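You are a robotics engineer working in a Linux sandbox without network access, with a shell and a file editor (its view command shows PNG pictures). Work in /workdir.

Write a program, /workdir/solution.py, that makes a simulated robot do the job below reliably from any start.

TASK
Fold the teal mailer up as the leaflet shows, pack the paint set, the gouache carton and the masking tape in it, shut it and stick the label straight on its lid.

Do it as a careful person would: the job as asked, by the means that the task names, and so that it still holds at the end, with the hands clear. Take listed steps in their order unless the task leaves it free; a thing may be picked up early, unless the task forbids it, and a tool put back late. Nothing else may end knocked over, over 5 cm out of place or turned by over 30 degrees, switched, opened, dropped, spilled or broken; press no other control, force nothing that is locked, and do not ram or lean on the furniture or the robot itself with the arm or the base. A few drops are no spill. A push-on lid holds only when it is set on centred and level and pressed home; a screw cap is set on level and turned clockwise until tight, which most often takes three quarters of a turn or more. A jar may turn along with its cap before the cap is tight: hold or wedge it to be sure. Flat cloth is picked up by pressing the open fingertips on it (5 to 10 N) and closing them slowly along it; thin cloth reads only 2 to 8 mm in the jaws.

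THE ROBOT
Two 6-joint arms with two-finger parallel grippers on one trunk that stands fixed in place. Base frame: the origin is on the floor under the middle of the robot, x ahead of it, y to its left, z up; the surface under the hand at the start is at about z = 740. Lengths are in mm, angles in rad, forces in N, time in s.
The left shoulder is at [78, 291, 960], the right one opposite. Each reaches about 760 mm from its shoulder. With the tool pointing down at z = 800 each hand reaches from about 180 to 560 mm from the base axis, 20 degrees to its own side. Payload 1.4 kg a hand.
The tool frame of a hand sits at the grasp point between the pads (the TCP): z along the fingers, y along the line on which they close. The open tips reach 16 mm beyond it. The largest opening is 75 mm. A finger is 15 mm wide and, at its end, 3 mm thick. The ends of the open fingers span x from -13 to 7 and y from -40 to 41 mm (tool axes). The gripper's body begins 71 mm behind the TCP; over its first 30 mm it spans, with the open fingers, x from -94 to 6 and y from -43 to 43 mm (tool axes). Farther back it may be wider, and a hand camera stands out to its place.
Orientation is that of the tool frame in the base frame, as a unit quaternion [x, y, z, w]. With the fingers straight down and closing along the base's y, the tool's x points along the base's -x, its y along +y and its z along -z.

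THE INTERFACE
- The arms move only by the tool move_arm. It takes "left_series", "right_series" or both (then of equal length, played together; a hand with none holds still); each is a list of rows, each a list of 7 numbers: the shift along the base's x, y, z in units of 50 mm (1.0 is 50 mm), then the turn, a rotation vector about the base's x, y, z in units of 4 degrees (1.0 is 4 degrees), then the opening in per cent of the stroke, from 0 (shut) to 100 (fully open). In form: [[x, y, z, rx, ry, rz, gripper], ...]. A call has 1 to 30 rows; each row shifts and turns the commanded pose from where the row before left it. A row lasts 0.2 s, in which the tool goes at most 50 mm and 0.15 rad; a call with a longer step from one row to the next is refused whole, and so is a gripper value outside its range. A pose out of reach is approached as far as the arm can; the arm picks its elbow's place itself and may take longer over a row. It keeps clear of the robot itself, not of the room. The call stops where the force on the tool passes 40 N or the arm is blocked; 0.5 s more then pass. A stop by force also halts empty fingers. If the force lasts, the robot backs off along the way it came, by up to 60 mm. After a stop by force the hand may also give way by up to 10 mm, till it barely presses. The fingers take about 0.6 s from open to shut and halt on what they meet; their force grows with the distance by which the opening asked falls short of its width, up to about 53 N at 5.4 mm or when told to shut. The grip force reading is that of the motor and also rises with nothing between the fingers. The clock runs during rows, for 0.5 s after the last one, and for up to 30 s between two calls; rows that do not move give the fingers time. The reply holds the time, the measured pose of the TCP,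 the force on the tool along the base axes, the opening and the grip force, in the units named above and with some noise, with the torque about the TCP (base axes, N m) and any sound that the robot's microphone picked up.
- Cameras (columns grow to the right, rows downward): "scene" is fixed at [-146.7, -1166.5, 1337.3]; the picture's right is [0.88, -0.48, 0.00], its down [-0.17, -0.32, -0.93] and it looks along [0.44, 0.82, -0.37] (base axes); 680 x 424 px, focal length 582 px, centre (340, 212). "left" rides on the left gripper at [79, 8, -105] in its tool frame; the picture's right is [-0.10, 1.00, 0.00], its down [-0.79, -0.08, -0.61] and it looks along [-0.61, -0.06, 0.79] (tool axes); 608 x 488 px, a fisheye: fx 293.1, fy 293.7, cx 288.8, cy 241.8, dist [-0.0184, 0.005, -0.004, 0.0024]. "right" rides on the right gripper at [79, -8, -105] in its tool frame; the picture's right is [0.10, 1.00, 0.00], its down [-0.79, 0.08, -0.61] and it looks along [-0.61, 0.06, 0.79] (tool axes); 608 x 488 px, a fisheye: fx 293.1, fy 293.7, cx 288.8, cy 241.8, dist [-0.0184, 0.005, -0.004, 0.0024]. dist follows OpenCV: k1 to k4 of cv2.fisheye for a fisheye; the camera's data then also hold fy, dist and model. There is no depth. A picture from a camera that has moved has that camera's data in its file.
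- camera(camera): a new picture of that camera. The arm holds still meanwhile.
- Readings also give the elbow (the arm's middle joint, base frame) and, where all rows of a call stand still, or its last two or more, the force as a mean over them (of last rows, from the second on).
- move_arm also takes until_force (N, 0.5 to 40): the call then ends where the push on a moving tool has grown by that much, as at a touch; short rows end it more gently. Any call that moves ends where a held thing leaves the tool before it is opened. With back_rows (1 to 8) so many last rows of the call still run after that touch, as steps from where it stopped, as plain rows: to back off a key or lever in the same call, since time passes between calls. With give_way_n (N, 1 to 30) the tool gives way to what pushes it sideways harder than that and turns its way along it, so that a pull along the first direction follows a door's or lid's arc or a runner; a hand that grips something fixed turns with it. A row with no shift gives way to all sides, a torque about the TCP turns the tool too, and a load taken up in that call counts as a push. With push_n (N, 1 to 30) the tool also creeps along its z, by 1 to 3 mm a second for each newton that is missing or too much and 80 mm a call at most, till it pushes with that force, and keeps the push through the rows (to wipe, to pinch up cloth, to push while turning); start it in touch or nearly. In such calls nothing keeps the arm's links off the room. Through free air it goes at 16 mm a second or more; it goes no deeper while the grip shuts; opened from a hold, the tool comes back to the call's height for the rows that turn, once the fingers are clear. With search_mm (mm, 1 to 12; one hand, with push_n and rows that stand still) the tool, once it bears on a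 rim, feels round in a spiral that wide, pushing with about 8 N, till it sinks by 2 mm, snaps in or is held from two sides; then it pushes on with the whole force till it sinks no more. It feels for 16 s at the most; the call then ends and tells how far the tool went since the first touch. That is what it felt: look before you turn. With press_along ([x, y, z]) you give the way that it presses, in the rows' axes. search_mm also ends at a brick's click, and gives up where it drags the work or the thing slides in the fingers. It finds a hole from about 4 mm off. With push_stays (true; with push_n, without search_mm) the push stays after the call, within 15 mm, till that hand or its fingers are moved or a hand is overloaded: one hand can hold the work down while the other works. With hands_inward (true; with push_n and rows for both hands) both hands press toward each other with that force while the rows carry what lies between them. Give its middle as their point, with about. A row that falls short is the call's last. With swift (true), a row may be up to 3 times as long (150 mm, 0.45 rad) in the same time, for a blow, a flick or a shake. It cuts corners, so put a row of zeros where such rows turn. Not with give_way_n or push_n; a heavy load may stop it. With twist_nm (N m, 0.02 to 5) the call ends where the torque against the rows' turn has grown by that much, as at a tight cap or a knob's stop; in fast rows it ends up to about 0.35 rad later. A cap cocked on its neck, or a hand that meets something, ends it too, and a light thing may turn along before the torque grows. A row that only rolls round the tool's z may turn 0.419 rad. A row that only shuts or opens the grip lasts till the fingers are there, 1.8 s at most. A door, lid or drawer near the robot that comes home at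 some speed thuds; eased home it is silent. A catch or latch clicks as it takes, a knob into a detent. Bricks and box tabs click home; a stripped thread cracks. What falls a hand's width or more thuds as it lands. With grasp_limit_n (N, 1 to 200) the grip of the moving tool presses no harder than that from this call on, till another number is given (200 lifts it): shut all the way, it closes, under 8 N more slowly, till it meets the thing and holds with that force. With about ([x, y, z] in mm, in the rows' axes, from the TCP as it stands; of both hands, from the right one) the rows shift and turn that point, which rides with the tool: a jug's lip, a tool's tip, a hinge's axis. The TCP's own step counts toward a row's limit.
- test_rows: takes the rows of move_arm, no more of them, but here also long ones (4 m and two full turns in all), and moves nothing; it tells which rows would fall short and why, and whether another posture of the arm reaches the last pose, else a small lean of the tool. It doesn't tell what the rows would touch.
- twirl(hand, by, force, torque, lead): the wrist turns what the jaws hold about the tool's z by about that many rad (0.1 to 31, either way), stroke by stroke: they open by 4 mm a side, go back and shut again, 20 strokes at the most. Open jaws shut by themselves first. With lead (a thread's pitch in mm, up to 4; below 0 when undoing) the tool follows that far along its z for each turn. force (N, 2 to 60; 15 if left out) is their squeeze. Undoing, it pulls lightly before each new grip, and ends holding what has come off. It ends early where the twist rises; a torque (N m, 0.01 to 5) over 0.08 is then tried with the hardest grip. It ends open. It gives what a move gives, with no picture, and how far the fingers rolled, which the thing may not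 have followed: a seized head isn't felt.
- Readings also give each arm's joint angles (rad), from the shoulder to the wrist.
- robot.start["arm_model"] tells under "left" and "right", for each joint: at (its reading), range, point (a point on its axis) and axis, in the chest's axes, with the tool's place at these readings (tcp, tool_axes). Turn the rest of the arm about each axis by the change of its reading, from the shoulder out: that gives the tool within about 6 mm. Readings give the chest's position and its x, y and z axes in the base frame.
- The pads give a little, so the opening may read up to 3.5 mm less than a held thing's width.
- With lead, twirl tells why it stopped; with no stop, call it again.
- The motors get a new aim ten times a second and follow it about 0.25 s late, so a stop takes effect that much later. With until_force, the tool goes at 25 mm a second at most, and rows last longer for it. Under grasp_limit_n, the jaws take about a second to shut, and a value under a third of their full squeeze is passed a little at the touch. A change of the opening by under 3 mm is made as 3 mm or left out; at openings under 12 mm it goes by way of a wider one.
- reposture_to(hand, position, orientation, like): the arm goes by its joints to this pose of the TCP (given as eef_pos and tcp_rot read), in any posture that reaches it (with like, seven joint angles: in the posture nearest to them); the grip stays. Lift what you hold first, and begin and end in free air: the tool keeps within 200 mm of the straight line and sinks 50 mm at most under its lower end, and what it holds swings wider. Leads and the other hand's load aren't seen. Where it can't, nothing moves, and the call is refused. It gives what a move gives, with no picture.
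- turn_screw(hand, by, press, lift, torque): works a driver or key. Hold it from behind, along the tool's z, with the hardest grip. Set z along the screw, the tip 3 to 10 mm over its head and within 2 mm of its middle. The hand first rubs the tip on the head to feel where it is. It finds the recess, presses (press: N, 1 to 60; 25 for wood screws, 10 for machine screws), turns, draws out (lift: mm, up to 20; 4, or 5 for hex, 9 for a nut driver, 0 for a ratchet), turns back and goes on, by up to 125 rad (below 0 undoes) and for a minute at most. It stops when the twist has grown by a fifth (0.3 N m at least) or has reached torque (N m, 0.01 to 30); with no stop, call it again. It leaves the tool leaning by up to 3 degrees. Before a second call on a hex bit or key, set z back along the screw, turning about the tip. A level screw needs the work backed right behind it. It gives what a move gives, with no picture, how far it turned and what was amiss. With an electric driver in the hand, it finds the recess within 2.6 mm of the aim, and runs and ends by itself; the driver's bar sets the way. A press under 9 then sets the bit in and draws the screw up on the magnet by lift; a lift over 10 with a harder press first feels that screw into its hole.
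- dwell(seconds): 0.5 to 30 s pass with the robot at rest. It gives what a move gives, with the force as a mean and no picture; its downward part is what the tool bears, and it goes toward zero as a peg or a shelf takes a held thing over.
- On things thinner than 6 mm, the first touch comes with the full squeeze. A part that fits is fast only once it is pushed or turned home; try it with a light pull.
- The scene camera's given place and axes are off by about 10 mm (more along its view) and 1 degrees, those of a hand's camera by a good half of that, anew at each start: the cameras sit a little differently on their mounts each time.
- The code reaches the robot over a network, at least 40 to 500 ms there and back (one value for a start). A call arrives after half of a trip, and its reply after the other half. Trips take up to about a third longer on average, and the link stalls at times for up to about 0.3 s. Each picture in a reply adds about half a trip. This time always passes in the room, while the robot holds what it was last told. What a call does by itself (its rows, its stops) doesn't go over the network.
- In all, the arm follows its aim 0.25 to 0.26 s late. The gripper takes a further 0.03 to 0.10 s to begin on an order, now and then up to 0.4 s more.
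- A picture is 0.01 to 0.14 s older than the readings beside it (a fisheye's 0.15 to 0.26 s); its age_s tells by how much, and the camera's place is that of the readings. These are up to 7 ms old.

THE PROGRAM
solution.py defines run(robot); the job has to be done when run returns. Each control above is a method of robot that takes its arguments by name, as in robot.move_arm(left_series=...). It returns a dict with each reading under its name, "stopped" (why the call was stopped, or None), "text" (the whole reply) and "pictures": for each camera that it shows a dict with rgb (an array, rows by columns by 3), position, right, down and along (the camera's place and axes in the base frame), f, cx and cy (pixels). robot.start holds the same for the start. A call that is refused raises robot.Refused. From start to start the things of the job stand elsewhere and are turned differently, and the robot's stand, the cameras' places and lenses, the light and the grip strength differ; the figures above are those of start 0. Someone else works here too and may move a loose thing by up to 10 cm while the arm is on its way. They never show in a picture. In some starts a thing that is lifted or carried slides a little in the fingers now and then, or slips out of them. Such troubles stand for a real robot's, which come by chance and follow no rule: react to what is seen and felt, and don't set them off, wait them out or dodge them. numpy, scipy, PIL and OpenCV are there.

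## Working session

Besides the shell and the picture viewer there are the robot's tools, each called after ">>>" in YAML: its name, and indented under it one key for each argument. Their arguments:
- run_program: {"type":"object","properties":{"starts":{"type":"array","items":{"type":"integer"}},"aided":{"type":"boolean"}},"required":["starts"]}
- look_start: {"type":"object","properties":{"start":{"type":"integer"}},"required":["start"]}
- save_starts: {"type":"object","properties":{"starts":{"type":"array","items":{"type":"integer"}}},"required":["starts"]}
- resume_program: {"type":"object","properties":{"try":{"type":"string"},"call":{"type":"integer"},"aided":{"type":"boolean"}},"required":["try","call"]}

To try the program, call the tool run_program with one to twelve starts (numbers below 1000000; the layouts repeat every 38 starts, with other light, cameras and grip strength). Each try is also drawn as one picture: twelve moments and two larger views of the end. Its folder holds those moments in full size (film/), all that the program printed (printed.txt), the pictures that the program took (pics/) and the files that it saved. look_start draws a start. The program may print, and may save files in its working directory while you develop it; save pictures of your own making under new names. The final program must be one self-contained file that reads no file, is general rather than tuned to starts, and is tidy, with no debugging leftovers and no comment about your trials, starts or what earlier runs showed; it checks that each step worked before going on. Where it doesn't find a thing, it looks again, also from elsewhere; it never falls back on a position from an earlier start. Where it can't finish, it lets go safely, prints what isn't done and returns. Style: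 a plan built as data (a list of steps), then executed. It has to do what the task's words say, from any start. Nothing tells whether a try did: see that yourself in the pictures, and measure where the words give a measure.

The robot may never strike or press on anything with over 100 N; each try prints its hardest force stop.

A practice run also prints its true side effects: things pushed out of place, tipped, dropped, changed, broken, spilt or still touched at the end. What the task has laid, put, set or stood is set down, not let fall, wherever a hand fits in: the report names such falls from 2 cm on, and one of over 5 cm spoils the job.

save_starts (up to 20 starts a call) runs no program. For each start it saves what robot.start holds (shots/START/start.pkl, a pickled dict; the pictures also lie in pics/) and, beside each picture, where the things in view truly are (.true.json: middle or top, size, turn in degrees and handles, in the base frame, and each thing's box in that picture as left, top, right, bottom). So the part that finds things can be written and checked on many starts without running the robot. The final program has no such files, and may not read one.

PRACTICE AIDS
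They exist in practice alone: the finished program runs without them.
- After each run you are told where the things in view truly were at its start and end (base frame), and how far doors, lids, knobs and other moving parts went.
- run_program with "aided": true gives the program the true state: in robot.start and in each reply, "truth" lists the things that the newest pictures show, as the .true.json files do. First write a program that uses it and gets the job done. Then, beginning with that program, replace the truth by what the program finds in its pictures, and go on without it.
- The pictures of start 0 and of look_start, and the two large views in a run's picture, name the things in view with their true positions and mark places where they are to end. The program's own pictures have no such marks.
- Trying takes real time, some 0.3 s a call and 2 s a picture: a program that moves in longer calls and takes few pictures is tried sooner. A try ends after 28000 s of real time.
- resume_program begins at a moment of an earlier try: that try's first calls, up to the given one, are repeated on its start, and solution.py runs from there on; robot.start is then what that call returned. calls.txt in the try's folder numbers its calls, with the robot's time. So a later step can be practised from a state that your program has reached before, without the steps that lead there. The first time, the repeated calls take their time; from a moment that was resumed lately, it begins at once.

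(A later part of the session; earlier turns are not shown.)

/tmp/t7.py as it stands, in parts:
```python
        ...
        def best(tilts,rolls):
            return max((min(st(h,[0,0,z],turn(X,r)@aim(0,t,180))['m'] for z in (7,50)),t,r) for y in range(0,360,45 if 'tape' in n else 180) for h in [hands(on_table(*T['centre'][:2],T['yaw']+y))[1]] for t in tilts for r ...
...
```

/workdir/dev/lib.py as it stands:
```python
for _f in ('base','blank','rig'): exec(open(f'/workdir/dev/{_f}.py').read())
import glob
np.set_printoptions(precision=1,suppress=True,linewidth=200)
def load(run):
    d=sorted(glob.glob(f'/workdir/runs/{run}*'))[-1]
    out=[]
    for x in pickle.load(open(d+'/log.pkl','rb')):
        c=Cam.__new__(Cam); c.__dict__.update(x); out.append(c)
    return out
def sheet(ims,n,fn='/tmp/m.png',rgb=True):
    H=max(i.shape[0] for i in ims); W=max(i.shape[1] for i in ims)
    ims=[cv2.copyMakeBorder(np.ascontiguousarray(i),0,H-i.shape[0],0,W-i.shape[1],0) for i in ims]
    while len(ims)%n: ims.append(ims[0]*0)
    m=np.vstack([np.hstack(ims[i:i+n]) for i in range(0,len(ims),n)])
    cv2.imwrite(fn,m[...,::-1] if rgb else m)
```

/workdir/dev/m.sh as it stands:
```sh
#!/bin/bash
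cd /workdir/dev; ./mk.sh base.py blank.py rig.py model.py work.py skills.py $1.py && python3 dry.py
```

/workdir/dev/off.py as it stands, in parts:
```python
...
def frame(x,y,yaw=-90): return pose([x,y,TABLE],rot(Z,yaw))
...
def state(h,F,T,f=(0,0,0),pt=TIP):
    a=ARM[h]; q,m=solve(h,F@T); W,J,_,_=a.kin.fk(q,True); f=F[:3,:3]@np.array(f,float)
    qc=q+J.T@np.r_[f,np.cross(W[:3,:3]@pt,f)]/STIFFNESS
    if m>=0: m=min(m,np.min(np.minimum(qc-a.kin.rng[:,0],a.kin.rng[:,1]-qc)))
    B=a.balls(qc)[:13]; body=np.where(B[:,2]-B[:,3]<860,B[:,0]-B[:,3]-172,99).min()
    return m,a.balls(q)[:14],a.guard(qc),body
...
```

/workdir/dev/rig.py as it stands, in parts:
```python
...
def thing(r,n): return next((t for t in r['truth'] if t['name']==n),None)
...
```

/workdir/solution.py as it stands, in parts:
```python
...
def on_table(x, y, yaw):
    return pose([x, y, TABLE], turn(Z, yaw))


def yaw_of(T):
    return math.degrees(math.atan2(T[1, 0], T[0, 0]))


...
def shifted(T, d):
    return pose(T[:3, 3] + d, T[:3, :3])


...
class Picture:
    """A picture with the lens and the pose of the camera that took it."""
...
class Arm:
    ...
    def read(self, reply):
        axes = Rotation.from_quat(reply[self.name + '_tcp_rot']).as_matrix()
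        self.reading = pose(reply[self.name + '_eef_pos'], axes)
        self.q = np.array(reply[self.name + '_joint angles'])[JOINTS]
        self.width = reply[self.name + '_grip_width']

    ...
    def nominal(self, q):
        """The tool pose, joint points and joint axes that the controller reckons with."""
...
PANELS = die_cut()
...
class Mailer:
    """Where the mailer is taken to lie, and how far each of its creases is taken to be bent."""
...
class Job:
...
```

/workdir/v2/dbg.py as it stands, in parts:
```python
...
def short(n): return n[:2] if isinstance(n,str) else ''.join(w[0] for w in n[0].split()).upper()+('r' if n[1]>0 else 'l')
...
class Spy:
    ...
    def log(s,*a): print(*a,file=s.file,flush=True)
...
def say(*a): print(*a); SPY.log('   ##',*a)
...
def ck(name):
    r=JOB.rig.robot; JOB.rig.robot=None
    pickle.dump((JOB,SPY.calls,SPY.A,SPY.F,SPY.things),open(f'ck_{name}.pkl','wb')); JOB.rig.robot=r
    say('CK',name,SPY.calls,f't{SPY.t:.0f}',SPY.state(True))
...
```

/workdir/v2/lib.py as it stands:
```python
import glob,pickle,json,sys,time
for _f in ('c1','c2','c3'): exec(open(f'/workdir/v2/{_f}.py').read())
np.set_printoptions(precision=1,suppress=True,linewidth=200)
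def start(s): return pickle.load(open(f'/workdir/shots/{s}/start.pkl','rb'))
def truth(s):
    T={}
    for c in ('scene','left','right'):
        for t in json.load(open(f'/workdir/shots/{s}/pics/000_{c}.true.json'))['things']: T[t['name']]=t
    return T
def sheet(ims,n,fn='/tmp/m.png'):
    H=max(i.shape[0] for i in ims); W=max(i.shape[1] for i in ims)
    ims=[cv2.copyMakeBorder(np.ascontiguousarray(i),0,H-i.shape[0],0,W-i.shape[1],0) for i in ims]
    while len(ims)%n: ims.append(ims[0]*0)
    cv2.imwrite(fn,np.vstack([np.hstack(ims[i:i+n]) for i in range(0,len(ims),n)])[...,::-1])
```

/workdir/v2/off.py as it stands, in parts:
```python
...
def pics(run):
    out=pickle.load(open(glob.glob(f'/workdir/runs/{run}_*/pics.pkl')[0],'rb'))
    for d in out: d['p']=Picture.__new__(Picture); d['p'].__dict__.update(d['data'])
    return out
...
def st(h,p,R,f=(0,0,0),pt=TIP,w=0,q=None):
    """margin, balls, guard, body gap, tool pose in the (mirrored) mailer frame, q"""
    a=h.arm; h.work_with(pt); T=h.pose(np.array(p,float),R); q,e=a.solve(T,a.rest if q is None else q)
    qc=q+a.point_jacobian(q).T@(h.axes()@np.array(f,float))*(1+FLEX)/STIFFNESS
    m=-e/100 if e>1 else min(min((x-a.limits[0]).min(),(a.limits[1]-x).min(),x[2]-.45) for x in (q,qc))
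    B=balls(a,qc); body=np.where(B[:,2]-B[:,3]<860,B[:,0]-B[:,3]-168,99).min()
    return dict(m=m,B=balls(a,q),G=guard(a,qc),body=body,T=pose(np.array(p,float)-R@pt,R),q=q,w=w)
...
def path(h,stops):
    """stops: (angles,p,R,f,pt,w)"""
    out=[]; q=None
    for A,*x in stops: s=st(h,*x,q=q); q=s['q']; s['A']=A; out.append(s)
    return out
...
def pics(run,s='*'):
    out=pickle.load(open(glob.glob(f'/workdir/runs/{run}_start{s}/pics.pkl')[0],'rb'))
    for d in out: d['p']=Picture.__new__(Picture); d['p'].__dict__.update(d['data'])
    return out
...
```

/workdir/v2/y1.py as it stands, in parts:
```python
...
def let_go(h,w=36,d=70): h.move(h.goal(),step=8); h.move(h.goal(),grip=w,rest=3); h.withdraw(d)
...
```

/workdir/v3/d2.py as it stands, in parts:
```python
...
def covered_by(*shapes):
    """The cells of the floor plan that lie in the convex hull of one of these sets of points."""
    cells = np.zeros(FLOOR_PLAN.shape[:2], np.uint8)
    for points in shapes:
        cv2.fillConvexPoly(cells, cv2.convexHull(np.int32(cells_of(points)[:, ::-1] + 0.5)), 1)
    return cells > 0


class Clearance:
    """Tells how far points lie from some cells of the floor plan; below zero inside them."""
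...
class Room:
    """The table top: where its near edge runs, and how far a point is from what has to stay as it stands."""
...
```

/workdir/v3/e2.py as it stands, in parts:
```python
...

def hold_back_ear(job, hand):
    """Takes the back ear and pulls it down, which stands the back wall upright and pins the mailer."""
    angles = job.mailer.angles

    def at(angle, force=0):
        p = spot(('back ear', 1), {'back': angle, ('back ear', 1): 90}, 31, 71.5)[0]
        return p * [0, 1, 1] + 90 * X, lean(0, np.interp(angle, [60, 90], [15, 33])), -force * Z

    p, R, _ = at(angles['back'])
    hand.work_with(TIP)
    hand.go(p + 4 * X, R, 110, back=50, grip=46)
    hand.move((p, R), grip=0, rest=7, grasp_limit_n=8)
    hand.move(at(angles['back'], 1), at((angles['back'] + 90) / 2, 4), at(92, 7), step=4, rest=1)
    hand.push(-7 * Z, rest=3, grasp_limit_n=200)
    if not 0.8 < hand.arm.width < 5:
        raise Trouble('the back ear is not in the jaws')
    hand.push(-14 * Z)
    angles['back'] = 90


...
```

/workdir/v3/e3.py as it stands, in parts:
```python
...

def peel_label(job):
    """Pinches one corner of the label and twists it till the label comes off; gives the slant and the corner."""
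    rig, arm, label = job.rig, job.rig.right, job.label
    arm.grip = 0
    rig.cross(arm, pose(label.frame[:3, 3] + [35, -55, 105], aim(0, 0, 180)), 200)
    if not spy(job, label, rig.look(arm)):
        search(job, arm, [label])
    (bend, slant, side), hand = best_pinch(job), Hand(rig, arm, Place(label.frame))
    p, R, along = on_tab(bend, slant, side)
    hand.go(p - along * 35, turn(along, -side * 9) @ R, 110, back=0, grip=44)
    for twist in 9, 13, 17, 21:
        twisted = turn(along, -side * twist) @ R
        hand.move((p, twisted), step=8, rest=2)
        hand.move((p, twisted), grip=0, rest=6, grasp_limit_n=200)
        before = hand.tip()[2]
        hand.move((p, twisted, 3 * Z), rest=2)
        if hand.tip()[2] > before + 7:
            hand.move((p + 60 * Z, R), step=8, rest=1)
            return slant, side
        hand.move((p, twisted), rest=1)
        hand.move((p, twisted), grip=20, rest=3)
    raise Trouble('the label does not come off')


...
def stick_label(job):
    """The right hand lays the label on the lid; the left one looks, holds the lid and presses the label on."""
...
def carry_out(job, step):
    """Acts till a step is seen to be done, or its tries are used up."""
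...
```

```bash
cd /workdir/v3 && for f in dbg.py dry.py drypatch.py off.py lib.py p.py m.sh t.sh f.sh; do echo "#### $f"; cat $f; done
```

```text
#### dbg.py

# ================================================================ development harness
import sys,types,pickle,glob,traceback,os,time
np.set_printoptions(precision=1,suppress=True,linewidth=200)
NAMES={'front wall':'front','back wall':'back','lid':'lid','tuck flap':'flap'}
for s_,n_ in {1:'right',-1:'left'}.items():
    for k_,v_ in {'front ear':'front ear','back ear':'back ear','lid wing':'wing','outer wall':'outer','wall top':'top','inner wall':'inner'}.items(): NAMES[n_+' '+k_]=(v_,s_)
def short(n): return n[:2] if isinstance(n,str) else ''.join(w[0] for w in n[0].split()).upper()+('r' if n[1]>0 else 'l')
HAND_BALLS=np.array([[-4,0,0,10],[-14,0,-22,22],[-25,0,-48,32],[-62,0,-58,24],[-18,20,-85,26],[-18,-20,-85,26],[-70,20,-85,26],[-70,-20,-85,26],[-44,0,-125,32],[-44,0,-166,36],[75,0,-115,22],[45,0,-125,12],[15,0,-125,12]],float)
GUARD=np.array([[0,-3,-4,7,8],[0,-86,-5,-57,11],[0,-2,28,-58,9],[0,-2,-28,-58,9],[0,-38,-6,-132,19],[0,-89,35,-71,7],[0,-85,-38,-86,8],[0,-43,0,-162,34],[0,91,0,-118,7],[0,48,0,-117,7],
  [1,34,-3,-13,29],[2,-1,9,-1,49],[2,-9,-42,71,23],[2,-17,-39,12,26],[1,-30,2,-4,31],[3,-3,7,-10,47],[3,-4,8,22,44],[3,-2,-32,65,32],[3,0,-27,107,37],[3,-12,-30,142,38],[3,-24,-32,178,39],[3,0,0,224,46],[3,-11,3,266,56],[3,-41,-45,212,49]],float)
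def _axes(z,x):
    z=unit(z); x=unit(x-z*(x@z)); return np.c_[x,np.cross(z,x),z]
def gap(A,B): return (norm(A[:,None,:3]-B[None,:,:3],axis=2)-A[:,None,3]-B[None,:,3]).min()
def guard(a,q):
    T,P,A=a.nominal(q); F=np.array([T,pose(P[4],_axes(A[5],A[4])),pose(P[3],_axes(A[4],A[3])),pose(P[3],_axes(P[2]-P[3],A[3]))])[GUARD[:,0].astype(int)]
    return np.c_[np.einsum('kij,kj->ki',F[:,:3,:3],GUARD[:,1:4])+F[:,:3,3],GUARD[:,4]]
def balls(a,q,real=True):
    T=a.actual(q)[0] if real else a.nominal(q)[0]
    return np.c_[apply(T,HAND_BALLS[:,:3]),HAND_BALLS[:,3]]
def hand_points(w):
    P=[]
    for z,x0,t in zip(*[np.interp(np.linspace(15,-57,19),[-57,-40,-20,0,15],v) for v in ([-57,-40,-20,0,15],[-100,-58,-39,-20,-8],[22,16,9,5,3])]):
        for x in np.linspace(x0,5,max(3,int((5-x0)/8))):
            for s in (1,-1): P+=[(x,s*w/2,z),(x,s*(w/2+t),z)]
    P+=[(x,y,z) for x in np.linspace(-94,6,9) for y in np.linspace(-43,43,7) for z in (-63,-90)]
    P+=[(-44+30*math.cos(a),30*math.sin(a),z) for a in np.arange(8)*math.pi/4 for z in (-110,-140,-170,-195)]
    P+=[(x,y,z) for x in (62,88) for y in (-22,0,22) for z in (-98,-130)]
    return np.array(P,float)
from scipy.spatial import cKDTree
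import functools
@functools.lru_cache(None)
def cloud(w):
    P=list(hand_points(w))+[(x,y,z) for x in np.linspace(-94,6,11) for y in np.linspace(-43,43,10) for z in (-63,-76,-89,-102) if z in (-63,-102) or x in (-94,6) or abs(y)==43]
    P+=[(x,y,-122) for x in range(0,70,10) for y in (-10,10)]+[(x,y,z) for x in (62,75,88) for y in (-22,-11,0,11,22) for z in (-98,-114,-130)]
    P+=[(-44+33*cos(a),33*sin(a),z) for a in range(0,360,24) for z in range(-110,-200,-12)]
    P=np.array(P,float); return P,cKDTree(P)
def apart(A,wa,B,wb):
    return cloud(5*round(wa/5))[1].query(apply(inv(A)@B,cloud(5*round(wb/5))[0]),distance_upper_bound=60)[0].min().clip(0,60)-3
def panel_gap(P,angles,name):
    L=apply(inv(panel_pose(name,angles)),P); a=np.array(PANELS[name][3],float); d=np.roll(a,-1,0)-a; r=L[:,None,:2]-a
    t=np.clip((r*d).sum(2)/(d*d).sum(1),0,1); e=norm(r-t[...,None]*d,axis=2).min(1)
    cross=((r[...,1]<0)!=(r[...,1]<d[:,1]))&(r[...,0]<d[:,0]*r[...,1]/(d[:,1]+1e-9)); e[cross.sum(1)%2==1]=0
    return np.hypot(e,np.maximum(np.abs(L[:,2]-1.5)-1.5,0))
def clear(T,w,angles,skip=25,below=12):
    H=hand_points(w); P=apply(T,H[H[:,2]<15-skip])
    d={short(n):panel_gap(P,angles,n).min() for n in PANELS}; d['table']=P[:,2].min()
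    return {n:round(v) for n,v in sorted(d.items(),key=lambda t:t[1])[:3] if v<below}
class Spy:
    def __init__(s,robot):
        s.robot=robot; s.start=robot.start; s.calls=0; s.A={}; s.F=None; s.things={}; s.shown={}; s.t=0; s.see(robot.start); s.file=open('trace.txt','w'); s.warn={}; s.pics=[]; s.sounds=[]
    def see(s,r):
        s.t=r.get('time',s.t); s.last=r
        for t in r.get('truth') or []:
            n=t['name'].replace('teal mailer ',''); s.things[n]=t
            if n in NAMES and 'now' in t: s.A[NAMES[n]]=t['now']
            if n=='teal mailer': s.F=t
    def state(s,full=False):
        d={short(n):round(v) for n,v in s.A.items()}
        if s.F: d['@']=(*[round(c) for c in s.F['centre']],round(s.F['yaw']),round(s.F.get('tilt',0)))
        o=' '.join(f'{k}={v}'.replace(' ','') for k,v in d.items() if (v if full else v!=s.shown.get(k,0))); s.shown=d; return o
    def log(s,*a): print(*a,file=s.file,flush=True)
    def __getattr__(s,name):
        if name=='Refused': return s.robot.Refused
        def call(**kw):
            r=getattr(s.robot,name)(**kw); s.calls+=1; s.see(r); return r
        return call
SPY=None; JOB=None
def note(*a): SPY.log('   #',*a)
def say(*a): print(*a); SPY.log('   ##',*a)
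_row=Arm.row; _send=Rig.send; _look=Rig.look
def row(a,T,push,grip):
    r=_row(a,T,push,grip); a.__dict__.setdefault('_rows',[]).append((a.target,a.target+a.bend,grip)); return r
def send(g,rows,options):
    n=max(map(len,rows.values())); Q=[a.__dict__.pop('_rows',None) or [(a.target,a.target+a.bend,a.grip)]*n for a in g.arms]; w=[]
    gs=min(apart(*[v for a,q in zip(g.arms,Q) for v in (a.actual(q[i][0])[0],q[i][2])]) for i in range(n)); gc=min(gap(*(guard(a,q[i][1]) for a,q in zip(g.arms,Q))) for i in range(n))
    if gs<10 or gc<10: w.append(f'GAP{gs:.0f}/{gc:.0f}')
    for a,q in zip(g.arms,Q):
        if a.name+'_series' not in rows: continue
        qc=np.array([x[1] for x in q]); lim=np.minimum(qc-a.limits[0],a.limits[1]-qc).min(0)
        if lim.min()<.02: w.append(f'{a.name[0]}JOINT{lim.argmin()}')
        B=np.concatenate([balls(a,x,False) for x in qc])
        if 'DRY' in globals() and JOB.mailer.frame is not None:
            Fi=inv(JOB.mailer.frame); A=JOB.mailer.angles; hits={}
            for i,x in enumerate(q):
                T=Fi@a.actual(x[0])[0]
                for k,v in clear(T,x[2],A,0 if TRAVEL else 35,12 if TRAVEL else 3).items(): hits[k]=min(hits.get(k,(99,)),(v,i))
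                G=guard(a,x[0])[10:]; P=apply(Fi,G[:,:3]); v=min([(panel_gap(P,A,k)-G[:,3]).min() for k in PANELS]+[(P[:,2]-G[:,3]).min()])
                if v<10: hits['arm']=min(hits.get('arm',(99,)),(round(v),i))
            if hits: w.append(a.name[0]+'HIT '+' '.join(f'{k}:{v}@{i}' for k,(v,i) in hits.items()))
        if ((B[:,0]-B[:,3]<165)&(B[:,2]-B[:,3]<860)).any(): w.append(a.name[0]+'BODY')
    try:
        r=_send(g,rows,options)
        if r: w.append(f'HALT{r}')
        return r
    except Trouble as e: w.append('STOP '+str(e)); raise
    finally:
        F=JOB.mailer.frame if JOB.mailer.frame is not None else np.eye(4); o=[]
        for a in g.arms:
            if a.name+'_series' not in rows: continue
            T=inv(F)@a.now(); p=apply(T,a.point); e=p-apply(inv(F)@a.goal(),a.point); f=F[:3,:3].T@a.push
            i=lambda v:','.join(f'{x:.0f}' for x in v)
            o.append(f'{a.name[0].upper()} {i(p)} e{i(e)}'+(f' f{i(f)}' if norm(f) else '')+f' w{a.width:.0f}')
            c=clear(T,a.width,SPY.A or JOB.mailer.angles,below=4)
            if c: o.append('!'+','.join(c))
        snd=[l for l in SPY.last['text'].split('\n') if 'sound' in l.lower() or 'heard' in l.lower()]
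        SPY.log(SPY.calls,*o,'|',SPY.state(),*w,*snd)
        if w: SPY.warn[SPY.calls]=w
def look(g,a):
    p=_look(g,a); SPY.pics.append(dict(call=SPY.calls,arm=a.name,data=dict(p.__dict__),A=dict(SPY.A),F=SPY.F,frame=JOB.mailer.frame,angles=dict(JOB.mailer.angles),things=dict(SPY.things),tools={b.name:(b.now(),b.width) for b in g.arms})); return p
TRAVEL=False; _travel=Rig.travel
def travel(g,*a,**k):
    global TRAVEL
    TRAVEL=True
    try: _travel(g,*a,**k)
    finally: TRAVEL=False
Rig.travel=travel
Arm.row=row; Rig.send=send; Rig.look=look
_m=types.ModuleType('sol'); sys.modules['sol']=_m
for _k,_v in list(globals().items()):
    if isinstance(_v,type) and _v.__module__==Arm.__module__ and _v is not Arm: setattr(_m,_k,_v); _v.__module__='sol'
_m.Arm=Arm; Arm.__module__='sol'
def ck(name):
    r=JOB.rig.robot; JOB.rig.robot=None
    pickle.dump((JOB,SPY.calls,SPY.A,SPY.F,SPY.things),open(f'ck_{name}.pkl','wb')); JOB.rig.robot=r
    say('CK',name,SPY.calls,f't{SPY.t:.0f}',SPY.state(True))
def begin(robot,run=None,name=None):
    global SPY,JOB
    SPY=Spy(robot)
    if run:
        JOB,SPY.calls,SPY.A,SPY.F,SPY.things=pickle.load(open(glob.glob(f'/workdir/runs/{run}_*/ck_{name}.pkl')[0],'rb')); JOB.rig.robot=SPY; SPY.state(); JOB.calls0=SPY.calls
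        if 'DRY' in globals(): robot.bind(JOB); SPY.A={}
    else:
        JOB=Job(SPY)
        if 'DRY' in globals(): robot.bind(JOB)
    return JOB
def run(robot):
    try: experiment(robot)
    except Trouble as e: say('TROUBLE',e)
    except Exception: say(traceback.format_exc()[-900:])
    finally:
        if SPY:
            say('END',SPY.calls,f't{SPY.t:.0f}',SPY.state(True),list(SPY.warn)); pickle.dump(SPY.pics,open('pics.pkl','wb'))
def true_frame(): return on_table(*SPY.F['centre'][:2],SPY.F['yaw'])
def cheat(angles=True):
    if "DRY" in globals() and SPY.calls>JOB.calls0: return
    JOB.mailer.frame=JOB.gauge@true_frame()
    if angles: JOB.mailer.angles.update(SPY.A)
#### dry.py
"""Kinematic dry run of ../solution.py"""
import sys,os,pickle,numpy as np
src=open('/workdir/solution.py').read(); ns={'__name__':'solx'}
os.makedirs('/tmp/dry',exist_ok=True); os.chdir('/tmp/dry')
exec(compile(src,'/workdir/solution.py','exec'),ns); ns['DRY']=True
Rot=ns['Rotation']; st=pickle.load(open('/workdir/shots/11/start.pkl','rb')); st.pop('truth',None)
class Mock:
    start=st; t=0
    def bind(s,job): s.g=job.rig
    def reply(s):
        r=dict(time=round(s.t,1),stopped=None,text='',truth=[],pictures=st['pictures'])
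        for a in s.g.arms:
            h=a.name; q=a.target+a.bend*ns['FLEX']/(1+ns['FLEX']); T=a.nominal(q)[0]
            r[h+'_eef_pos']=T[:3,3]; r[h+'_tcp_rot']=Rot.from_matrix(T[:3,:3]).as_quat(); r[h+'_joint angles']=np.insert(q,2,0)
            r[h+'_grip_width']=a.grip; r[h+'_force']=[0,0,0]; r[h+'_grip_force']=0; r[h+'_ft_torque']=[0,0,0]
        return r
    def move_arm(s,left_series=None,right_series=None,**kw):
        s.t+=.7+.2*len(left_series or right_series); return s.reply()
    def camera(s,camera): return s.reply()
    Refused=KeyError
    def reposture_to(s,**k): return s.reply()
    def dwell(s,seconds): return s.reply()
exec(open('/workdir/v3/drypatch.py').read(),ns)
ns['run'](Mock())
#### drypatch.py
def _vb(self,arm,picture):
    self.mailer.frame=on_table(424,25,-67); self.survey.views.append((arm,arm.q,None,0,np.zeros(6)))
Job.view_blank=_vb
Job.sight=lambda s,*a,**k:None
#### off.py
import glob,pickle,json,sys,time,os
os.makedirs('/tmp/dry',exist_ok=True); os.chdir('/tmp/dry')
for _f in sorted(glob.glob('/workdir/v3/[cde][0-9].py'))+['/workdir/v3/dbg.py']: exec(compile(open(_f).read(),_f,'exec'))
def load(run,name): return pickle.load(open(glob.glob(f'/workdir/runs/{run}_*/ck_{name}.pkl')[0],'rb'))[0]
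def pics(run):
    out=pickle.load(open(glob.glob(f'/workdir/runs/{run}_*/pics.pkl')[0],'rb'))
    for d in out: d['p']=Picture.__new__(Picture); d['p'].__dict__.update(d['data'])
    return out
def start(s): return pickle.load(open(f'/workdir/shots/{s}/start.pkl','rb'))
def truth(s):
    T={}
    for c in ('scene','left','right'):
        for t in json.load(open(f'/workdir/shots/{s}/pics/000_{c}.true.json'))['things']: T[t['name']]=t
    return T
def sheet(ims,n,fn='/tmp/m.png'):
    H=max(i.shape[0] for i in ims); W=max(i.shape[1] for i in ims)
    ims=[cv2.copyMakeBorder(np.ascontiguousarray(i),0,H-i.shape[0],0,W-i.shape[1],0) for i in ims]
    while len(ims)%n: ims.append(ims[0]*0)
    cv2.imwrite(fn,np.vstack([np.hstack(ims[i:i+n]) for i in range(0,len(ims),n)])[...,::-1])
import itertools
ST=start(13); RIG=Rig(type('R',(),{'start':ST}))
def hands(F,side=1):
    m=Mailer(); m.frame=F; near,far=RIG.arms[::-side]
    return Hand(RIG,near,m,side),Hand(RIG,far,m,side)
def st(h,p,R,f=(0,0,0),pt=TIP,w=0,q=None):
    """margin, balls, guard, body gap, tool pose in the (mirrored) mailer frame, q"""
    a=h.arm; h.work_with(pt); T=h.pose(np.array(p,float),R); q,e=a.solve(T,a.rest if q is None else q)
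    qc=q+a.point_jacobian(q).T@(h.axes()@np.array(f,float))*(1+FLEX)/STIFFNESS
    m=-e/100 if e>1 else min(min((x-a.limits[0]).min(),(a.limits[1]-x).min(),x[2]-.45) for x in (q,qc))
    B=balls(a,qc); body=np.where(B[:,2]-B[:,3]<860,B[:,0]-B[:,3]-168,99).min()
    return dict(m=m,B=balls(a,q),G=guard(a,qc),body=body,T=pose(np.array(p,float)-R@pt,R),q=q,w=w)
def cl(s,A,skip=25):
    c=clear(s['T'],s['w'],A,skip,99); return min([(v,k) for k,v in c.items()]+[(99,'')])
def path(h,stops):
    """stops: (angles,p,R,f,pt,w)"""
    out=[]; q=None
    for A,*x in stops: s=st(h,*x,q=q); q=s['q']; s['A']=A; out.append(s)
    return out
def report(P,skip=25): return dict(m=round(min(s['m'] for s in P),2),body=round(min(s['body'] for s in P)),cl=[cl(s,s['A'],skip) for s in P])
def pair(s,P): return min(apart(s['T'],s['w'],x['T'],x['w']) for x in P),min(gap(s['G'],x['G']) for x in P)
def search(cases,p,f,tilts=(0,15,30,45,55),towards=range(0,360,20),cams=range(0,360,45),n=6,pt=TIP,w=0,skip=25):
    """cases: (hand, path of the other hand)"""
    out=[]
    for tilt in tilts:
        for to in (towards if tilt else [0]):
            for cam in cams:
                R=aim(to,tilt,to+cam); s=dict(T=pose(np.array(p,float)-R@pt,R),w=w)
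                c=min(cl(s,x['A'],skip) for x in cases[0][1][::2]+cases[0][1][-1:])
                if c[0]<3: continue
                r=[]
                for h,P in cases:
                    s=st(h,p,R,f,pt,w); r.append((s['m'],s['body'],*pair(s,P)))
                    if s['m']<.08: break
                r=np.min(r,0)
                if r[0]>=.08: out.append((min(r[1]+10,r[2],r[3],c[0]+8,40)+10*min(r[0],.5),(to,tilt,(to+cam)%360),r.round(2).tolist(),c))
    for x in sorted(out,key=lambda x:-x[0])[:n]: print(round(x[0]),x[1],'m%.2f body%.0f gap%.0f guard%.0f'%tuple(x[2]),x[3])
def face(name,A,x,r,off=-3):
    """a point off the outer face of a panel (flat coordinates) and its normal"""
    P=panel_pose(name,A); return apply(P,[x,r,off]),P[:3,2]
def pics(run,s='*'):
    out=pickle.load(open(glob.glob(f'/workdir/runs/{run}_start{s}/pics.pkl')[0],'rb'))
    for d in out: d['p']=Picture.__new__(Picture); d['p'].__dict__.update(d['data'])
    return out
def load(run,name,s='*'): return pickle.load(open(glob.glob(f'/workdir/runs/{run}_start{s}/ck_{name}.pkl')[0],'rb'))[0]
#### lib.py
import glob,pickle,json,sys,time
for _f in ('c1','c2','c3'): exec(open(f'/workdir/v3/{_f}.py').read())
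np.set_printoptions(precision=1,suppress=True,linewidth=200)
def start(s): return pickle.load(open(f'/workdir/shots/{s}/start.pkl','rb'))
def truth(s):
    T={}
    for c in ('scene','left','right'):
        for t in json.load(open(f'/workdir/shots/{s}/pics/000_{c}.true.json'))['things']: T[t['name']]=t
    return T
def sheet(ims,n,fn='/tmp/m.png'):
    H=max(i.shape[0] for i in ims); W=max(i.shape[1] for i in ims)
    ims=[cv2.copyMakeBorder(np.ascontiguousarray(i),0,H-i.shape[0],0,W-i.shape[1],0) for i in ims]
    while len(ims)%n: ims.append(ims[0]*0)
    cv2.imwrite(fn,np.vstack([np.hstack(ims[i:i+n]) for i in range(0,len(ims),n)])[...,::-1])
#### p.py
import sys
exec(open('/workdir/v3/off.py').read())
run=sys.argv[1]; P=pics(run); sel=eval(sys.argv[2]) if len(sys.argv)>2 else range(len(P))
crop=eval(sys.argv[3]) if len(sys.argv)>3 else None
ims=[P[i]['p'].rgb for i in sel]
if crop: ims=[cv2.resize(i[crop[1]:crop[3],crop[0]:crop[2]],None,fx=crop[4],fy=crop[4],interpolation=cv2.INTER_CUBIC) for i in ims]
sheet(ims,min(len(ims),int(sys.argv[4]) if len(sys.argv)>4 else 2)); print([P[i]['call'] for i in sel])
#### m.sh
#!/bin/bash
cd /workdir/v3; cat c[0-9].py dbg.py $1.py > ../solution.py; [ -z "$2" ] && python3 dry.py
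#### t.sh
#!/bin/bash
# t.sh [from-call [to-call]] : trace of the newest run
d=$(ls -d /workdir/runs/${3}* | tail -1); awk -v a=${1:-0} -v b=${2:-99999} '/^[0-9]/{n=$1} n>=a&&n<=b&&!/##/{ if ($1=="#") printf " %s", $0; else printf "\n%s", $0 }' $d/trace.txt | tr -s ' '; echo
#### f.sh
#!/bin/bash
# the end views of the newest run -> /tmp/m.png
d=$(ls -d /workdir/runs/${1}* | tail -1); python3 -c "
import cv2
im=cv2.imread('$d/film.png'); cv2.imwrite('/tmp/m.png',im[600:])"
```

```bash
cd /workdir && ls -la runs/126_start33 runs/125_start11 | head -40; df -h . | tail -1; free -g | head -2; nproc; cat shots/33/pics/000_scene.true.json | python3 -c "
import json,sys
d=json.load(sys.stdin)
for t in d['things']: print({k:v for k,v in t.items() if k not in('box',)})" | cut -c1-220 | head -40
```

```text
runs/125_start11:
total 4704
drwxr-xr-x   2 agent agent    4096 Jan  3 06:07 .
drwxr-xr-x 138 agent agent    4096 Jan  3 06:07 ..
-rw-r--r--   1 agent agent    9156 Jan  1  1970 calls.txt
-rw-r--r--   1 agent agent   19292 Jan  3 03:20 ck_laid.pkl
-rw-r--r--   1 agent agent   19292 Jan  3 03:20 ck_off.pkl
-rw-r--r--   1 agent agent   19292 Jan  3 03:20 ck_pressed.pkl
-rw-r--r--   1 agent agent 1091525 Jan  1  1970 film.png
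-rw-r--r--   1 agent agent 3580873 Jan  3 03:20 pics.pkl
-rw-r--r--   1 agent agent     553 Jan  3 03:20 printed.txt
-rw-r--r--   1 agent agent   48258 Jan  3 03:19 solution.py
-rw-r--r--   1 agent agent    1698 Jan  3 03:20 trace.txt

runs/126_start33:
total 24212
drwxr-xr-x   2 agent agent     4096 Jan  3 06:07 .
drwxr-xr-x 138 agent agent     4096 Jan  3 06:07 ..
-rw-r--r--   1 agent agent      953 Jan  1  1970 calls.txt
-rw-r--r--   1 agent agent    17769 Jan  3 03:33 ck_cal.pkl
-rw-r--r--   1 agent agent    18432 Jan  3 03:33 ck_seen.pkl
-rw-r--r--   1 agent agent  1421345 Jan  1  1970 film.png
-rw-r--r--   1 agent agent 23253569 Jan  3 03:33 pics.pkl
-rw-r--r--   1 agent agent      160 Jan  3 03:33 printed.txt
-rw-r--r--   1 agent agent    47980 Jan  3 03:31 solution.py
-rw-r--r--   1 agent agent     1038 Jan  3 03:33 trace.txt
/dev/vda        252G  2.3G   79G   3% /
               total        used        free      shared  buff/cache   available
Mem:               3           0           3           0           0           3
2
{'name': 'teal mailer', 'centre': [394.0, -16.0, 741.0], 'size': [186.0, 113.0, 3.0], 'yaw': 136.0, 'tilt': 0, 'foot_top_z': [740.0, 743.0]}
{'name': 'paint set', 'centre': [321.0, 427.0, 750.0], 'size': [72.0, 54.0, 21.0], 'yaw': -54.0, 'tilt': 0, 'foot_top_z': [740.0, 761.0]}
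{'name': 'teal mailer inside', 'top': [391.0, -19.0, 743.0], 'size': [142.0, 86.0], 'yaw': 136.0}
{'name': 'gouache carton', 'centre': [379.0, 329.0, 751.0], 'size': [92.0, 28.0, 22.0], 'yaw': -147.0, 'tilt': 0, 'foot_top_z': [740.0, 762.0]}
{'name': 'masking tape', 'centre': [209.0, 277.0, 749.0], 'size': [50.0, 50.0, 19.0], 'yaw': 74.0, 'tilt': 0, 'foot_top_z': [740.0, 759.0]}
{'name': 'label', 'centre': [456.0, -259.0, 815.0], 'size': [80.0, 66.0, 0.0], 'yaw': -112.0, 'tilt': 0, 'foot_top_z': [815.0, 816.0]}
{'name': 'teal mailer back wall', 'centre': [335.0, -76.0, 741.0], 'moves': 'turns', 'axis': [-0.72, 0.7, 0.0], 'pivot': [354.0, -56.0, 741.0], 'now': -0.0, 'shut_open': [90.0, 0.0]}
{'name': 'teal mailer lid', 'centre': [278.0, -135.0, 741.0], 'moves': 'turns', 'axis': [-0.72, 0.7, 0.0], 'pivot': [316.0, -96.0, 741.0], 'now': -0.0, 'shut_open': [90.0, 0.0]}
{'name': 'teal mailer right back ear', 'centre': [254.0, 5.0, 741.0], 'handles': [[242.0, 21.0, 741.0]], 'moves': 'turns', 'axis': [0.7, 0.72, 0.0], 'pivot': [270.0, -14.0, 741.0], 'now': 0.0, 'shut_open': [90.0, 0.0]}
{'name': 'teal mailer right lid wing', 'centre': [204.0, -65.0, 741.0], 'handles': [[182.0, -61.0, 741.0]], 'moves': 'turns', 'axis': [0.7, 0.72, 0.0], 'pivot': [220.0, -77.0, 741.0], 'now': 0.0, 'shut_open': [90.0, 0.0]
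{'name': 'teal mailer left back ear', 'centre': [418.0, -155.0, 741.0], 'handles': [[435.0, -166.0, 741.0]], 'moves': 'turns', 'axis': [-0.7, -0.72, 0.0], 'pivot': [399.0, -139.0, 741.0], 'now': 0.0, 'shut_open': [90.0, 
{'name': 'teal mailer left lid wing', 'centre': [350.0, -207.0, 741.0], 'handles': [[355.0, -228.0, 741.0]], 'moves': 'turns', 'axis': [-0.7, -0.72, 0.0], 'pivot': [338.0, -191.0, 741.0], 'now': 0.0, 'shut_open': [90.0, 
{'name': 'teal mailer right outer wall', 'centre': [307.0, 68.0, 741.0], 'moves': 'turns', 'axis': [0.7, 0.72, 0.0], 'pivot': [327.0, 49.0, 741.0], 'now': -0.0, 'shut_open': [90.0, 0.0]}
{'name': 'teal mailer tuck flap', 'centre': [223.0, -192.0, 741.0], 'handles': [[212.0, -203.0, 741.0]], 'moves': 'turns', 'axis': [-0.72, 0.7, 0.0], 'pivot': [240.0, -175.0, 741.0], 'now': -0.0, 'shut_open': [90.0, 0.0]
{'name': 'teal mailer left outer wall', 'centre': [481.0, -100.0, 741.0], 'moves': 'turns', 'axis': [-0.7, -0.72, 0.0], 'pivot': [461.0, -81.0, 741.0], 'now': -0.0, 'shut_open': [90.0, 0.0]}
{'name': 'teal mailer right wall top', 'centre': [285.0, 90.0, 741.0], 'moves': 'turns', 'axis': [0.7, 0.72, 0.0], 'pivot': [287.0, 87.0, 741.0], 'now': 0.0, 'shut_open': [90.0, 0.0]}
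```

```bash
cd /workdir/v3 && rm lib.py && python3 - <<'E'
s=open('dbg.py').read()
i=s.index("def ck(name):")
s=s[:i]+'''def ck(name):
    r=JOB.rig.robot; JOB.rig.robot=None
    pickle.dump((JOB,SPY.calls,SPY.A,SPY.F,SPY.things),open(f'ck_{name}.pkl','wb')); JOB.rig.robot=r
    print(name,SPY.calls,stamp(SPY.last),file=open('cks.txt','a'))
def stamp(r): return '_'.join(f'{v:.2f}' for v in [*r['left_joint angles'],*r['right_joint angles'],r['time']])
def begin(robot):
    """A fresh job, or the checkpoint of an earlier try that matches the readings."""
    global SPY,JOB
    SPY=Spy(robot); k=0
    if robot.start['time']>1:
        now=np.array(stamp(robot.start).split('_'),float); best=[]
        for f in sorted(glob.glob('/workdir/runs/*/cks.txt'))[-60:]:
            for l in open(f):
                n,c,s=l.split(); d=np.array(s.split('_'),float)-now; best.append((abs(d[:-1]).sum()+abs(d[-1])/100,f,n))
        d,f,n=min(best); k=int(n.split('.')[0]); print('resume',f.split('/')[-2],n,round(d,2))
        JOB,SPY.calls,SPY.A,SPY.F,SPY.things=pickle.load(open(f.replace('cks.txt',f'ck_{n}.pkl'),'rb')); JOB.rig.robot=SPY; SPY.state()
    else: JOB=Job(SPY)
    if 'DRY' in globals(): robot.bind(JOB)
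    return k
def tframe(t): return on_table(*t['centre'][:2],t['yaw'])
def true_frame(): return getattr(JOB,'gauge',np.eye(4))@tframe(SPY.F)
def off(A,B,period=360):
    E=inv(B)@A; return f'{E[0,3]:.0f},{E[1,3]:.0f},{(yaw_of(E)+period/2)%period-period/2:.0f}'
_locate=Mailer.locate; _spy=spy
def locate(m,picture,free):
    t=time.process_time(); ok=_locate(m,picture,free)
    if SPY.F: SPY.log('   # SEE' if ok else '   # BLIND',off(m.frame,true_frame()),*[f'{short(n)}={m.angles[n]:.0f}/{SPY.A.get(n,0):.0f}' for n in PANELS if abs(m.angles[n]-SPY.A.get(n,0))>(3 if n in free else 12)],*[f't{time.process_time()-t:.1f}']*(time.process_time()-t>1))
    else: SPY.log('   # SEE' if ok else '   # BLIND',off(m.frame,on_table(0,0,0)),*[f'{short(n)}={m.angles[n]:.0f}' for n in free])
    return ok
def spy(job,thing,picture):
    ok=_spy(job,thing,picture)
    if ok: SPY.log('   # SPY',thing.name[:5],off(thing.frame,getattr(JOB,'gauge',np.eye(4))@tframe(SPY.things[thing.name]) if thing.name in SPY.things else on_table(0,0,0),1 if thing.round else 180))
    return ok
Mailer.locate=locate
def result():
    if not SPY.F: return ''
    F=tframe(SPY.F)
    return ' '.join(f"{n[:5]}={off(tframe(t),F,180)},z{t['centre'][2]-740:.0f},t{t.get('tilt',0):.0f}" for n,t in SPY.things.items() if n in ('label',*JOB.goods))
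STOP=99; GIVE_UP=99
def experiment(robot):
    first=begin(robot); line=[]; fails=0
    for k,step in list(enumerate(PLAN))[first:STOP]:
        n=[0,0]
        def act(*a):
            n[0]+=1; SPY.log('   # ACT',k,step.act.__name__,*step.args); step.act(*a)
            if k==0 and SPY.F: JOB.gauge=JOB.mailer.frame@inv(tframe(SPY.F))
        def done(*a):
            ck(f'{k}.{n[1]}'); n[1]+=1; return step.done(*a)
        c=SPY.calls; SPY.log(f'   # STEP{k}',step.words,SPY.state(True))
        try: ok=carry_out(JOB,step._replace(act=act,done=done,tries=min(step.tries,GIVE_UP) if k>3 else step.tries))
        finally: print(f'{k}@{c}'+(f'x{n[0]}' if n[0]!=1 else ''),end=' ')
        if not ok: say('FAILED',step.words); return
    ck(f'{k+1}.0')
    if STOP>=len(PLAN): JOB.let_go()
def run(robot):
    try: experiment(robot)
    except Trouble as e: say('TROUBLE',e)
    except Exception: say(traceback.format_exc()[-900:])
    finally:
        if SPY:
            say('END',SPY.calls,f't{SPY.t:.0f}',SPY.state(True),result()); pickle.dump(SPY.pics,open('pics.pkl','wb'))
'''
s=s.replace("data=dict(p.__dict__),","data=dict(p.__dict__,rgb=cv2.imencode('.jpg',p.rgb[...,::-1],[cv2.IMWRITE_JPEG_QUALITY,97,cv2.IMWRITE_JPEG_SAMPLING_FACTOR,cv2.IMWRITE_JPEG_SAMPLING_FACTOR_444])[1]),gauge=getattr(JOB,'gauge',None),")
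open('dbg.py','w').write(s)
s=open('off.py').read()
s=s.replace("def load(run,name): return pickle.load(open(glob.glob(f'/workdir/runs/{run}_*/ck_{name}.pkl')[0],'rb'))[0]\n","")
i=s.index("def pics(run):"); j=s.index("def start(s)")
s=s[:i]+s[j:]
s=s.replace("""d['p'].__dict__.update(d['data'])
    return out
def load""","""d['p'].__dict__.update(d['data'])
    for d in out:
        if d['p'].rgb.ndim<3: d['p'].rgb=cv2.imdecode(d['p'].rgb,1)[...,::-1].copy()
    return out
def load""")
open('off.py','w').write(s)
E
cat > m.sh <<'E'
#!/bin/bash
# m.sh 'python lines' : builds the instrumented solution
cd /workdir/v3; (cat [cde][0-9].py dbg.py; echo "$1"; [ -n "$2" ] && cat $2.py) > ../solution.py; python3 -m py_compile ../solution.py
E
cat > dry.py <<'E'
"""Kinematic dry run of ../solution.py on a layout"""
import sys,os,pickle,json,glob,numpy as np
S=int(sys.argv[1]); src=open('/workdir/solution.py').read(); ns={'__name__':'solx','S':S}
os.makedirs(f'/tmp/dry/{S}',exist_ok=True); os.chdir(f'/tmp/dry/{S}')
exec(compile(src,'/workdir/solution.py','exec'),ns); ns['DRY']=True
Rot=ns['Rotation']; st=pickle.load(open(f'/workdir/shots/{S}/start.pkl','rb')); st.pop('truth',None)
ns['TRUE']={t['name']:t for c in ('scene','left','right') for t in json.load(open(f'/workdir/shots/{S}/pics/000_{c}.true.json'))['things']}
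def callers():
    f,out=sys._getframe(),{}
    while f: out.setdefault(f.f_code.co_name,f.f_locals); f=f.f_back
    return out
class Mock:
    start=st; t=0; held={}
    def bind(s,job): s.g=job.rig
    def reply(s):
        r=dict(time=round(s.t,1),stopped=None,text='',truth=[],pictures=st['pictures']); C=callers()
        for a in s.g.arms:
            h=a.name; q=a.target+a.bend*(1 if 'peel_label' in C else ns['FLEX']/(1+ns['FLEX'])); T=a.nominal(q)[0]
            r[h+'_eef_pos']=T[:3,3]; r[h+'_tcp_rot']=Rot.from_matrix(T[:3,:3]).as_quat(); r[h+'_joint angles']=np.insert(q,2,0)
            if a.grip>0: s.held[h]=0
            elif 'pinch' in C and C['pinch']['self'].arm is a and 'go' not in C: s.held[h]=np.mean(C['pinch']['widths'])
            elif 'pick' in C and h=='left': s.held[h]=C['pick']['thing'].size[1]-1
            elif 'hold_back_ear' in C: s.held[h]=2.5
            r[h+'_grip_width']=max(a.grip,s.held.get(h,0)); r[h+'_force']=[0,0,0]; r[h+'_grip_force']=0; r[h+'_ft_torque']=[0,0,0]
        return r
    def move_arm(s,left_series=None,right_series=None,**kw):
        s.t+=.7+.2*len(left_series or right_series); return s.reply()
    def camera(s,camera): return s.reply()
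    class Refused(Exception): pass
    def reposture_to(s,**k): return s.reply()
    def dwell(s,seconds): return s.reply()
exec(open('/workdir/v3/drypatch.py').read(),ns)
ns['run'](Mock())
E
cat > drypatch.py <<'E'
def _cal(job):
    job.mailer.frame=tframe(TRUE['teal mailer']); job.calibrated=True
    for t in [*job.goods.values(),job.label]: t.frame=shifted(tframe(TRUE[t.name]),Z*75*(t is job.label))
PLAN[0]=PLAN[0]._replace(act=_cal)
Mailer.locate=lambda *a:True
def spy(*a): return True
def find_thing(*a): return np.eye(4) if hasattr(JOB,'stuck') else None
def _stick(job): stick_label(job); job.stuck=True
PLAN[-1]=PLAN[-1]._replace(act=_stick)
_room=Room.__init__
def _r(s,pictures,loose,feeder):
    fs=[f for f in sorted(glob.glob('/workdir/runs/*/ck_2.0.pkl')) if int(f.split('/')[-2].split('start')[1])%38==S]
    if fs:
        j=pickle.load(open(fs[-1],'rb'))[0]; s.__dict__.update(j.room.__dict__); JOB.mailer.frame=j.mailer.frame; JOB.label.frame=j.label.frame
        for n in j.goods: JOB.goods[n].frame=j.goods[n].frame
    elif os.path.exists(f'/workdir/runs/126_start{S}'):
        P=[]
        for d in pickle.load(open(f'/workdir/runs/126_start{S}/pics.pkl','rb'))[-6:]: P.append(Picture.__new__(Picture)); P[-1].__dict__.update(d['data'])
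        _room(s,P,loose,feeder)
    else: s.edge=200; s.clear=Clearance((FLOOR_PLAN[...,0]>640)|covered_by(feeder))
Room.__init__=_r
E
./m.sh ''; time python3 dry.py 33; grep 'GAP\|JOI\|BODY\|HIT\|TROU\|ACT' /tmp/dry/33/trace.txt | cut -c1-170
```

```text
0@0 1@0 2@13x3 3@49x3 4@79 5@110 6@145 7@158 8@177 9@196 10@230 11@261 fold the right wing: the left hand cannot reach [474.  50. 933.]
fold the right wing: the left hand cannot reach [474.  50. 933.]
fold the right wing: the left hand cannot reach [474.  50. 933.]
12@273x3 FAILED fold the right wing
END 307 t605  
   # ACT 0 _cal
   # ACT 1 look_round
   # ACT 2 set_aside
17 L 337,-82,7 e0,0,0 w74 |  lBODY
18 L 337,-82,7 e0,0,0 w49 |  lBODY
   # ACT 2 set_aside
   # ACT 2 set_aside
   # ACT 3 carry_blank
   # ACT 3 carry_blank
   # ACT 3 carry_blank
   # ACT 4 raise_front
   # ACT 5 raise_back
141 L -0,259,70 e0,0,0 w0 |  lJOINT3
   # ACT 6 turn_to_face
   # ACT 7 fold_ears 1
165 R 94,-107,29 e0,0,0 w0 |  rHIT FEr:4@9
169 R 55,51,31 e0,0,0 f-0,3,-1 w0 |  rHIT BEr:2@3
   # ACT 8 fold_ears -1
184 L -94,-107,29 e0,0,0 w0 !FEl |  lHIT FEl:4@10 lBODY
185 L -55,-44,29 e0,0,0 f0,-3,-0 w0 !fr |  lBODY
188 L -55,51,31 e0,0,0 f0,3,-1 w0 |  lHIT BEl:2@3
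   # ACT 9 roll_wall 1
219 R 90,-5,13 e0,0,0 f0,0,-2 w0 !FEr |  rHIT FEr:0@0
   # ACT 10 roll_wall -1
234 R 90,-5,28 e0,0,0 w10 !Ir,Or,Tr |  rHIT Tr:0@0 Or:2@0 Ir:2@0
235 R 90,-5,28 e0,0,0 f0,0,-12 w10 !Ir,Or,Tr |  rHIT Tr:0@0 Or:2@0 Ir:2@0
237 R 92,-5,28 e0,0,0 f0,0,-6 w10 !Tr,Ir,FEr |  rHIT Tr:0@0 Or:1@0 Ir:1@1
241 L -196,-5,11 e0,0,-0 f0,0,1 w0 R 90,-5,28 e0,0,0 f0,0,-14 w10 !Ir,Or,Tr |  rHIT Tr:0@0 Or:1@0 Ir:1@0
250 L -90,-5,13 e-0,0,-0 f0,0,-2 w0 !FEl |  lHIT FEl:0@0
257 R 90,-5,28 e0,0,0 w10 !Ir,Or,Tr |  rHIT Tr:0@0 Or:2@0 Ir:2@0
   # ACT 11 move_tray
265 R 90,-5,28 e0,0,0 w10 !Ir,Or,Tr |  rHIT Tr:0@0 Or:2@0 Ir:2@0
266 R 90,-5,28 e0,0,0 f0,0,-1 w10 !Ir,Or,Tr |  rHIT Tr:0@0 Or:2@0 Ir:2@0
267 R 90,-5,28 e0,0,0 f0,0,-1 w10 !Ir,Or,Tr |  rHIT Tr:0@11 Ir:1@11 Or:2@12
268 R 90,-5,28 e0,0,0 w10 !Ir,Or,Tr |  rHIT Tr:0@0 Or:2@0 Ir:2@0
   # ACT 12 fold_wing 1
276 L -35,88,188 e0,0,0 w60 |  lJOINT3
277 L -35,88,188 e0,0,0 w75 |  lJOINT3
278 L -35,88,188 e0,0,0 w75 |  lJOINT3
   # ACT 12 fold_wing 1
287 L -35,88,188 e0,0,0 w60 |  lJOINT3
288 L -35,88,188 e0,0,0 w75 |  lJOINT3
289 L -35,88,188 e0,0,0 w75 |  lJOINT3
   # ACT 12 fold_wing 1
298 L -35,88,188 e0,0,0 w60 |  lJOINT3
299 L -35,88,188 e0,0,0 w75 |  lJOINT3
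300 L -35,88,188 e0,0,0 w75 |  lJOINT3
real	0m39.105s
user	0m38.649s
sys	0m0.416s
```

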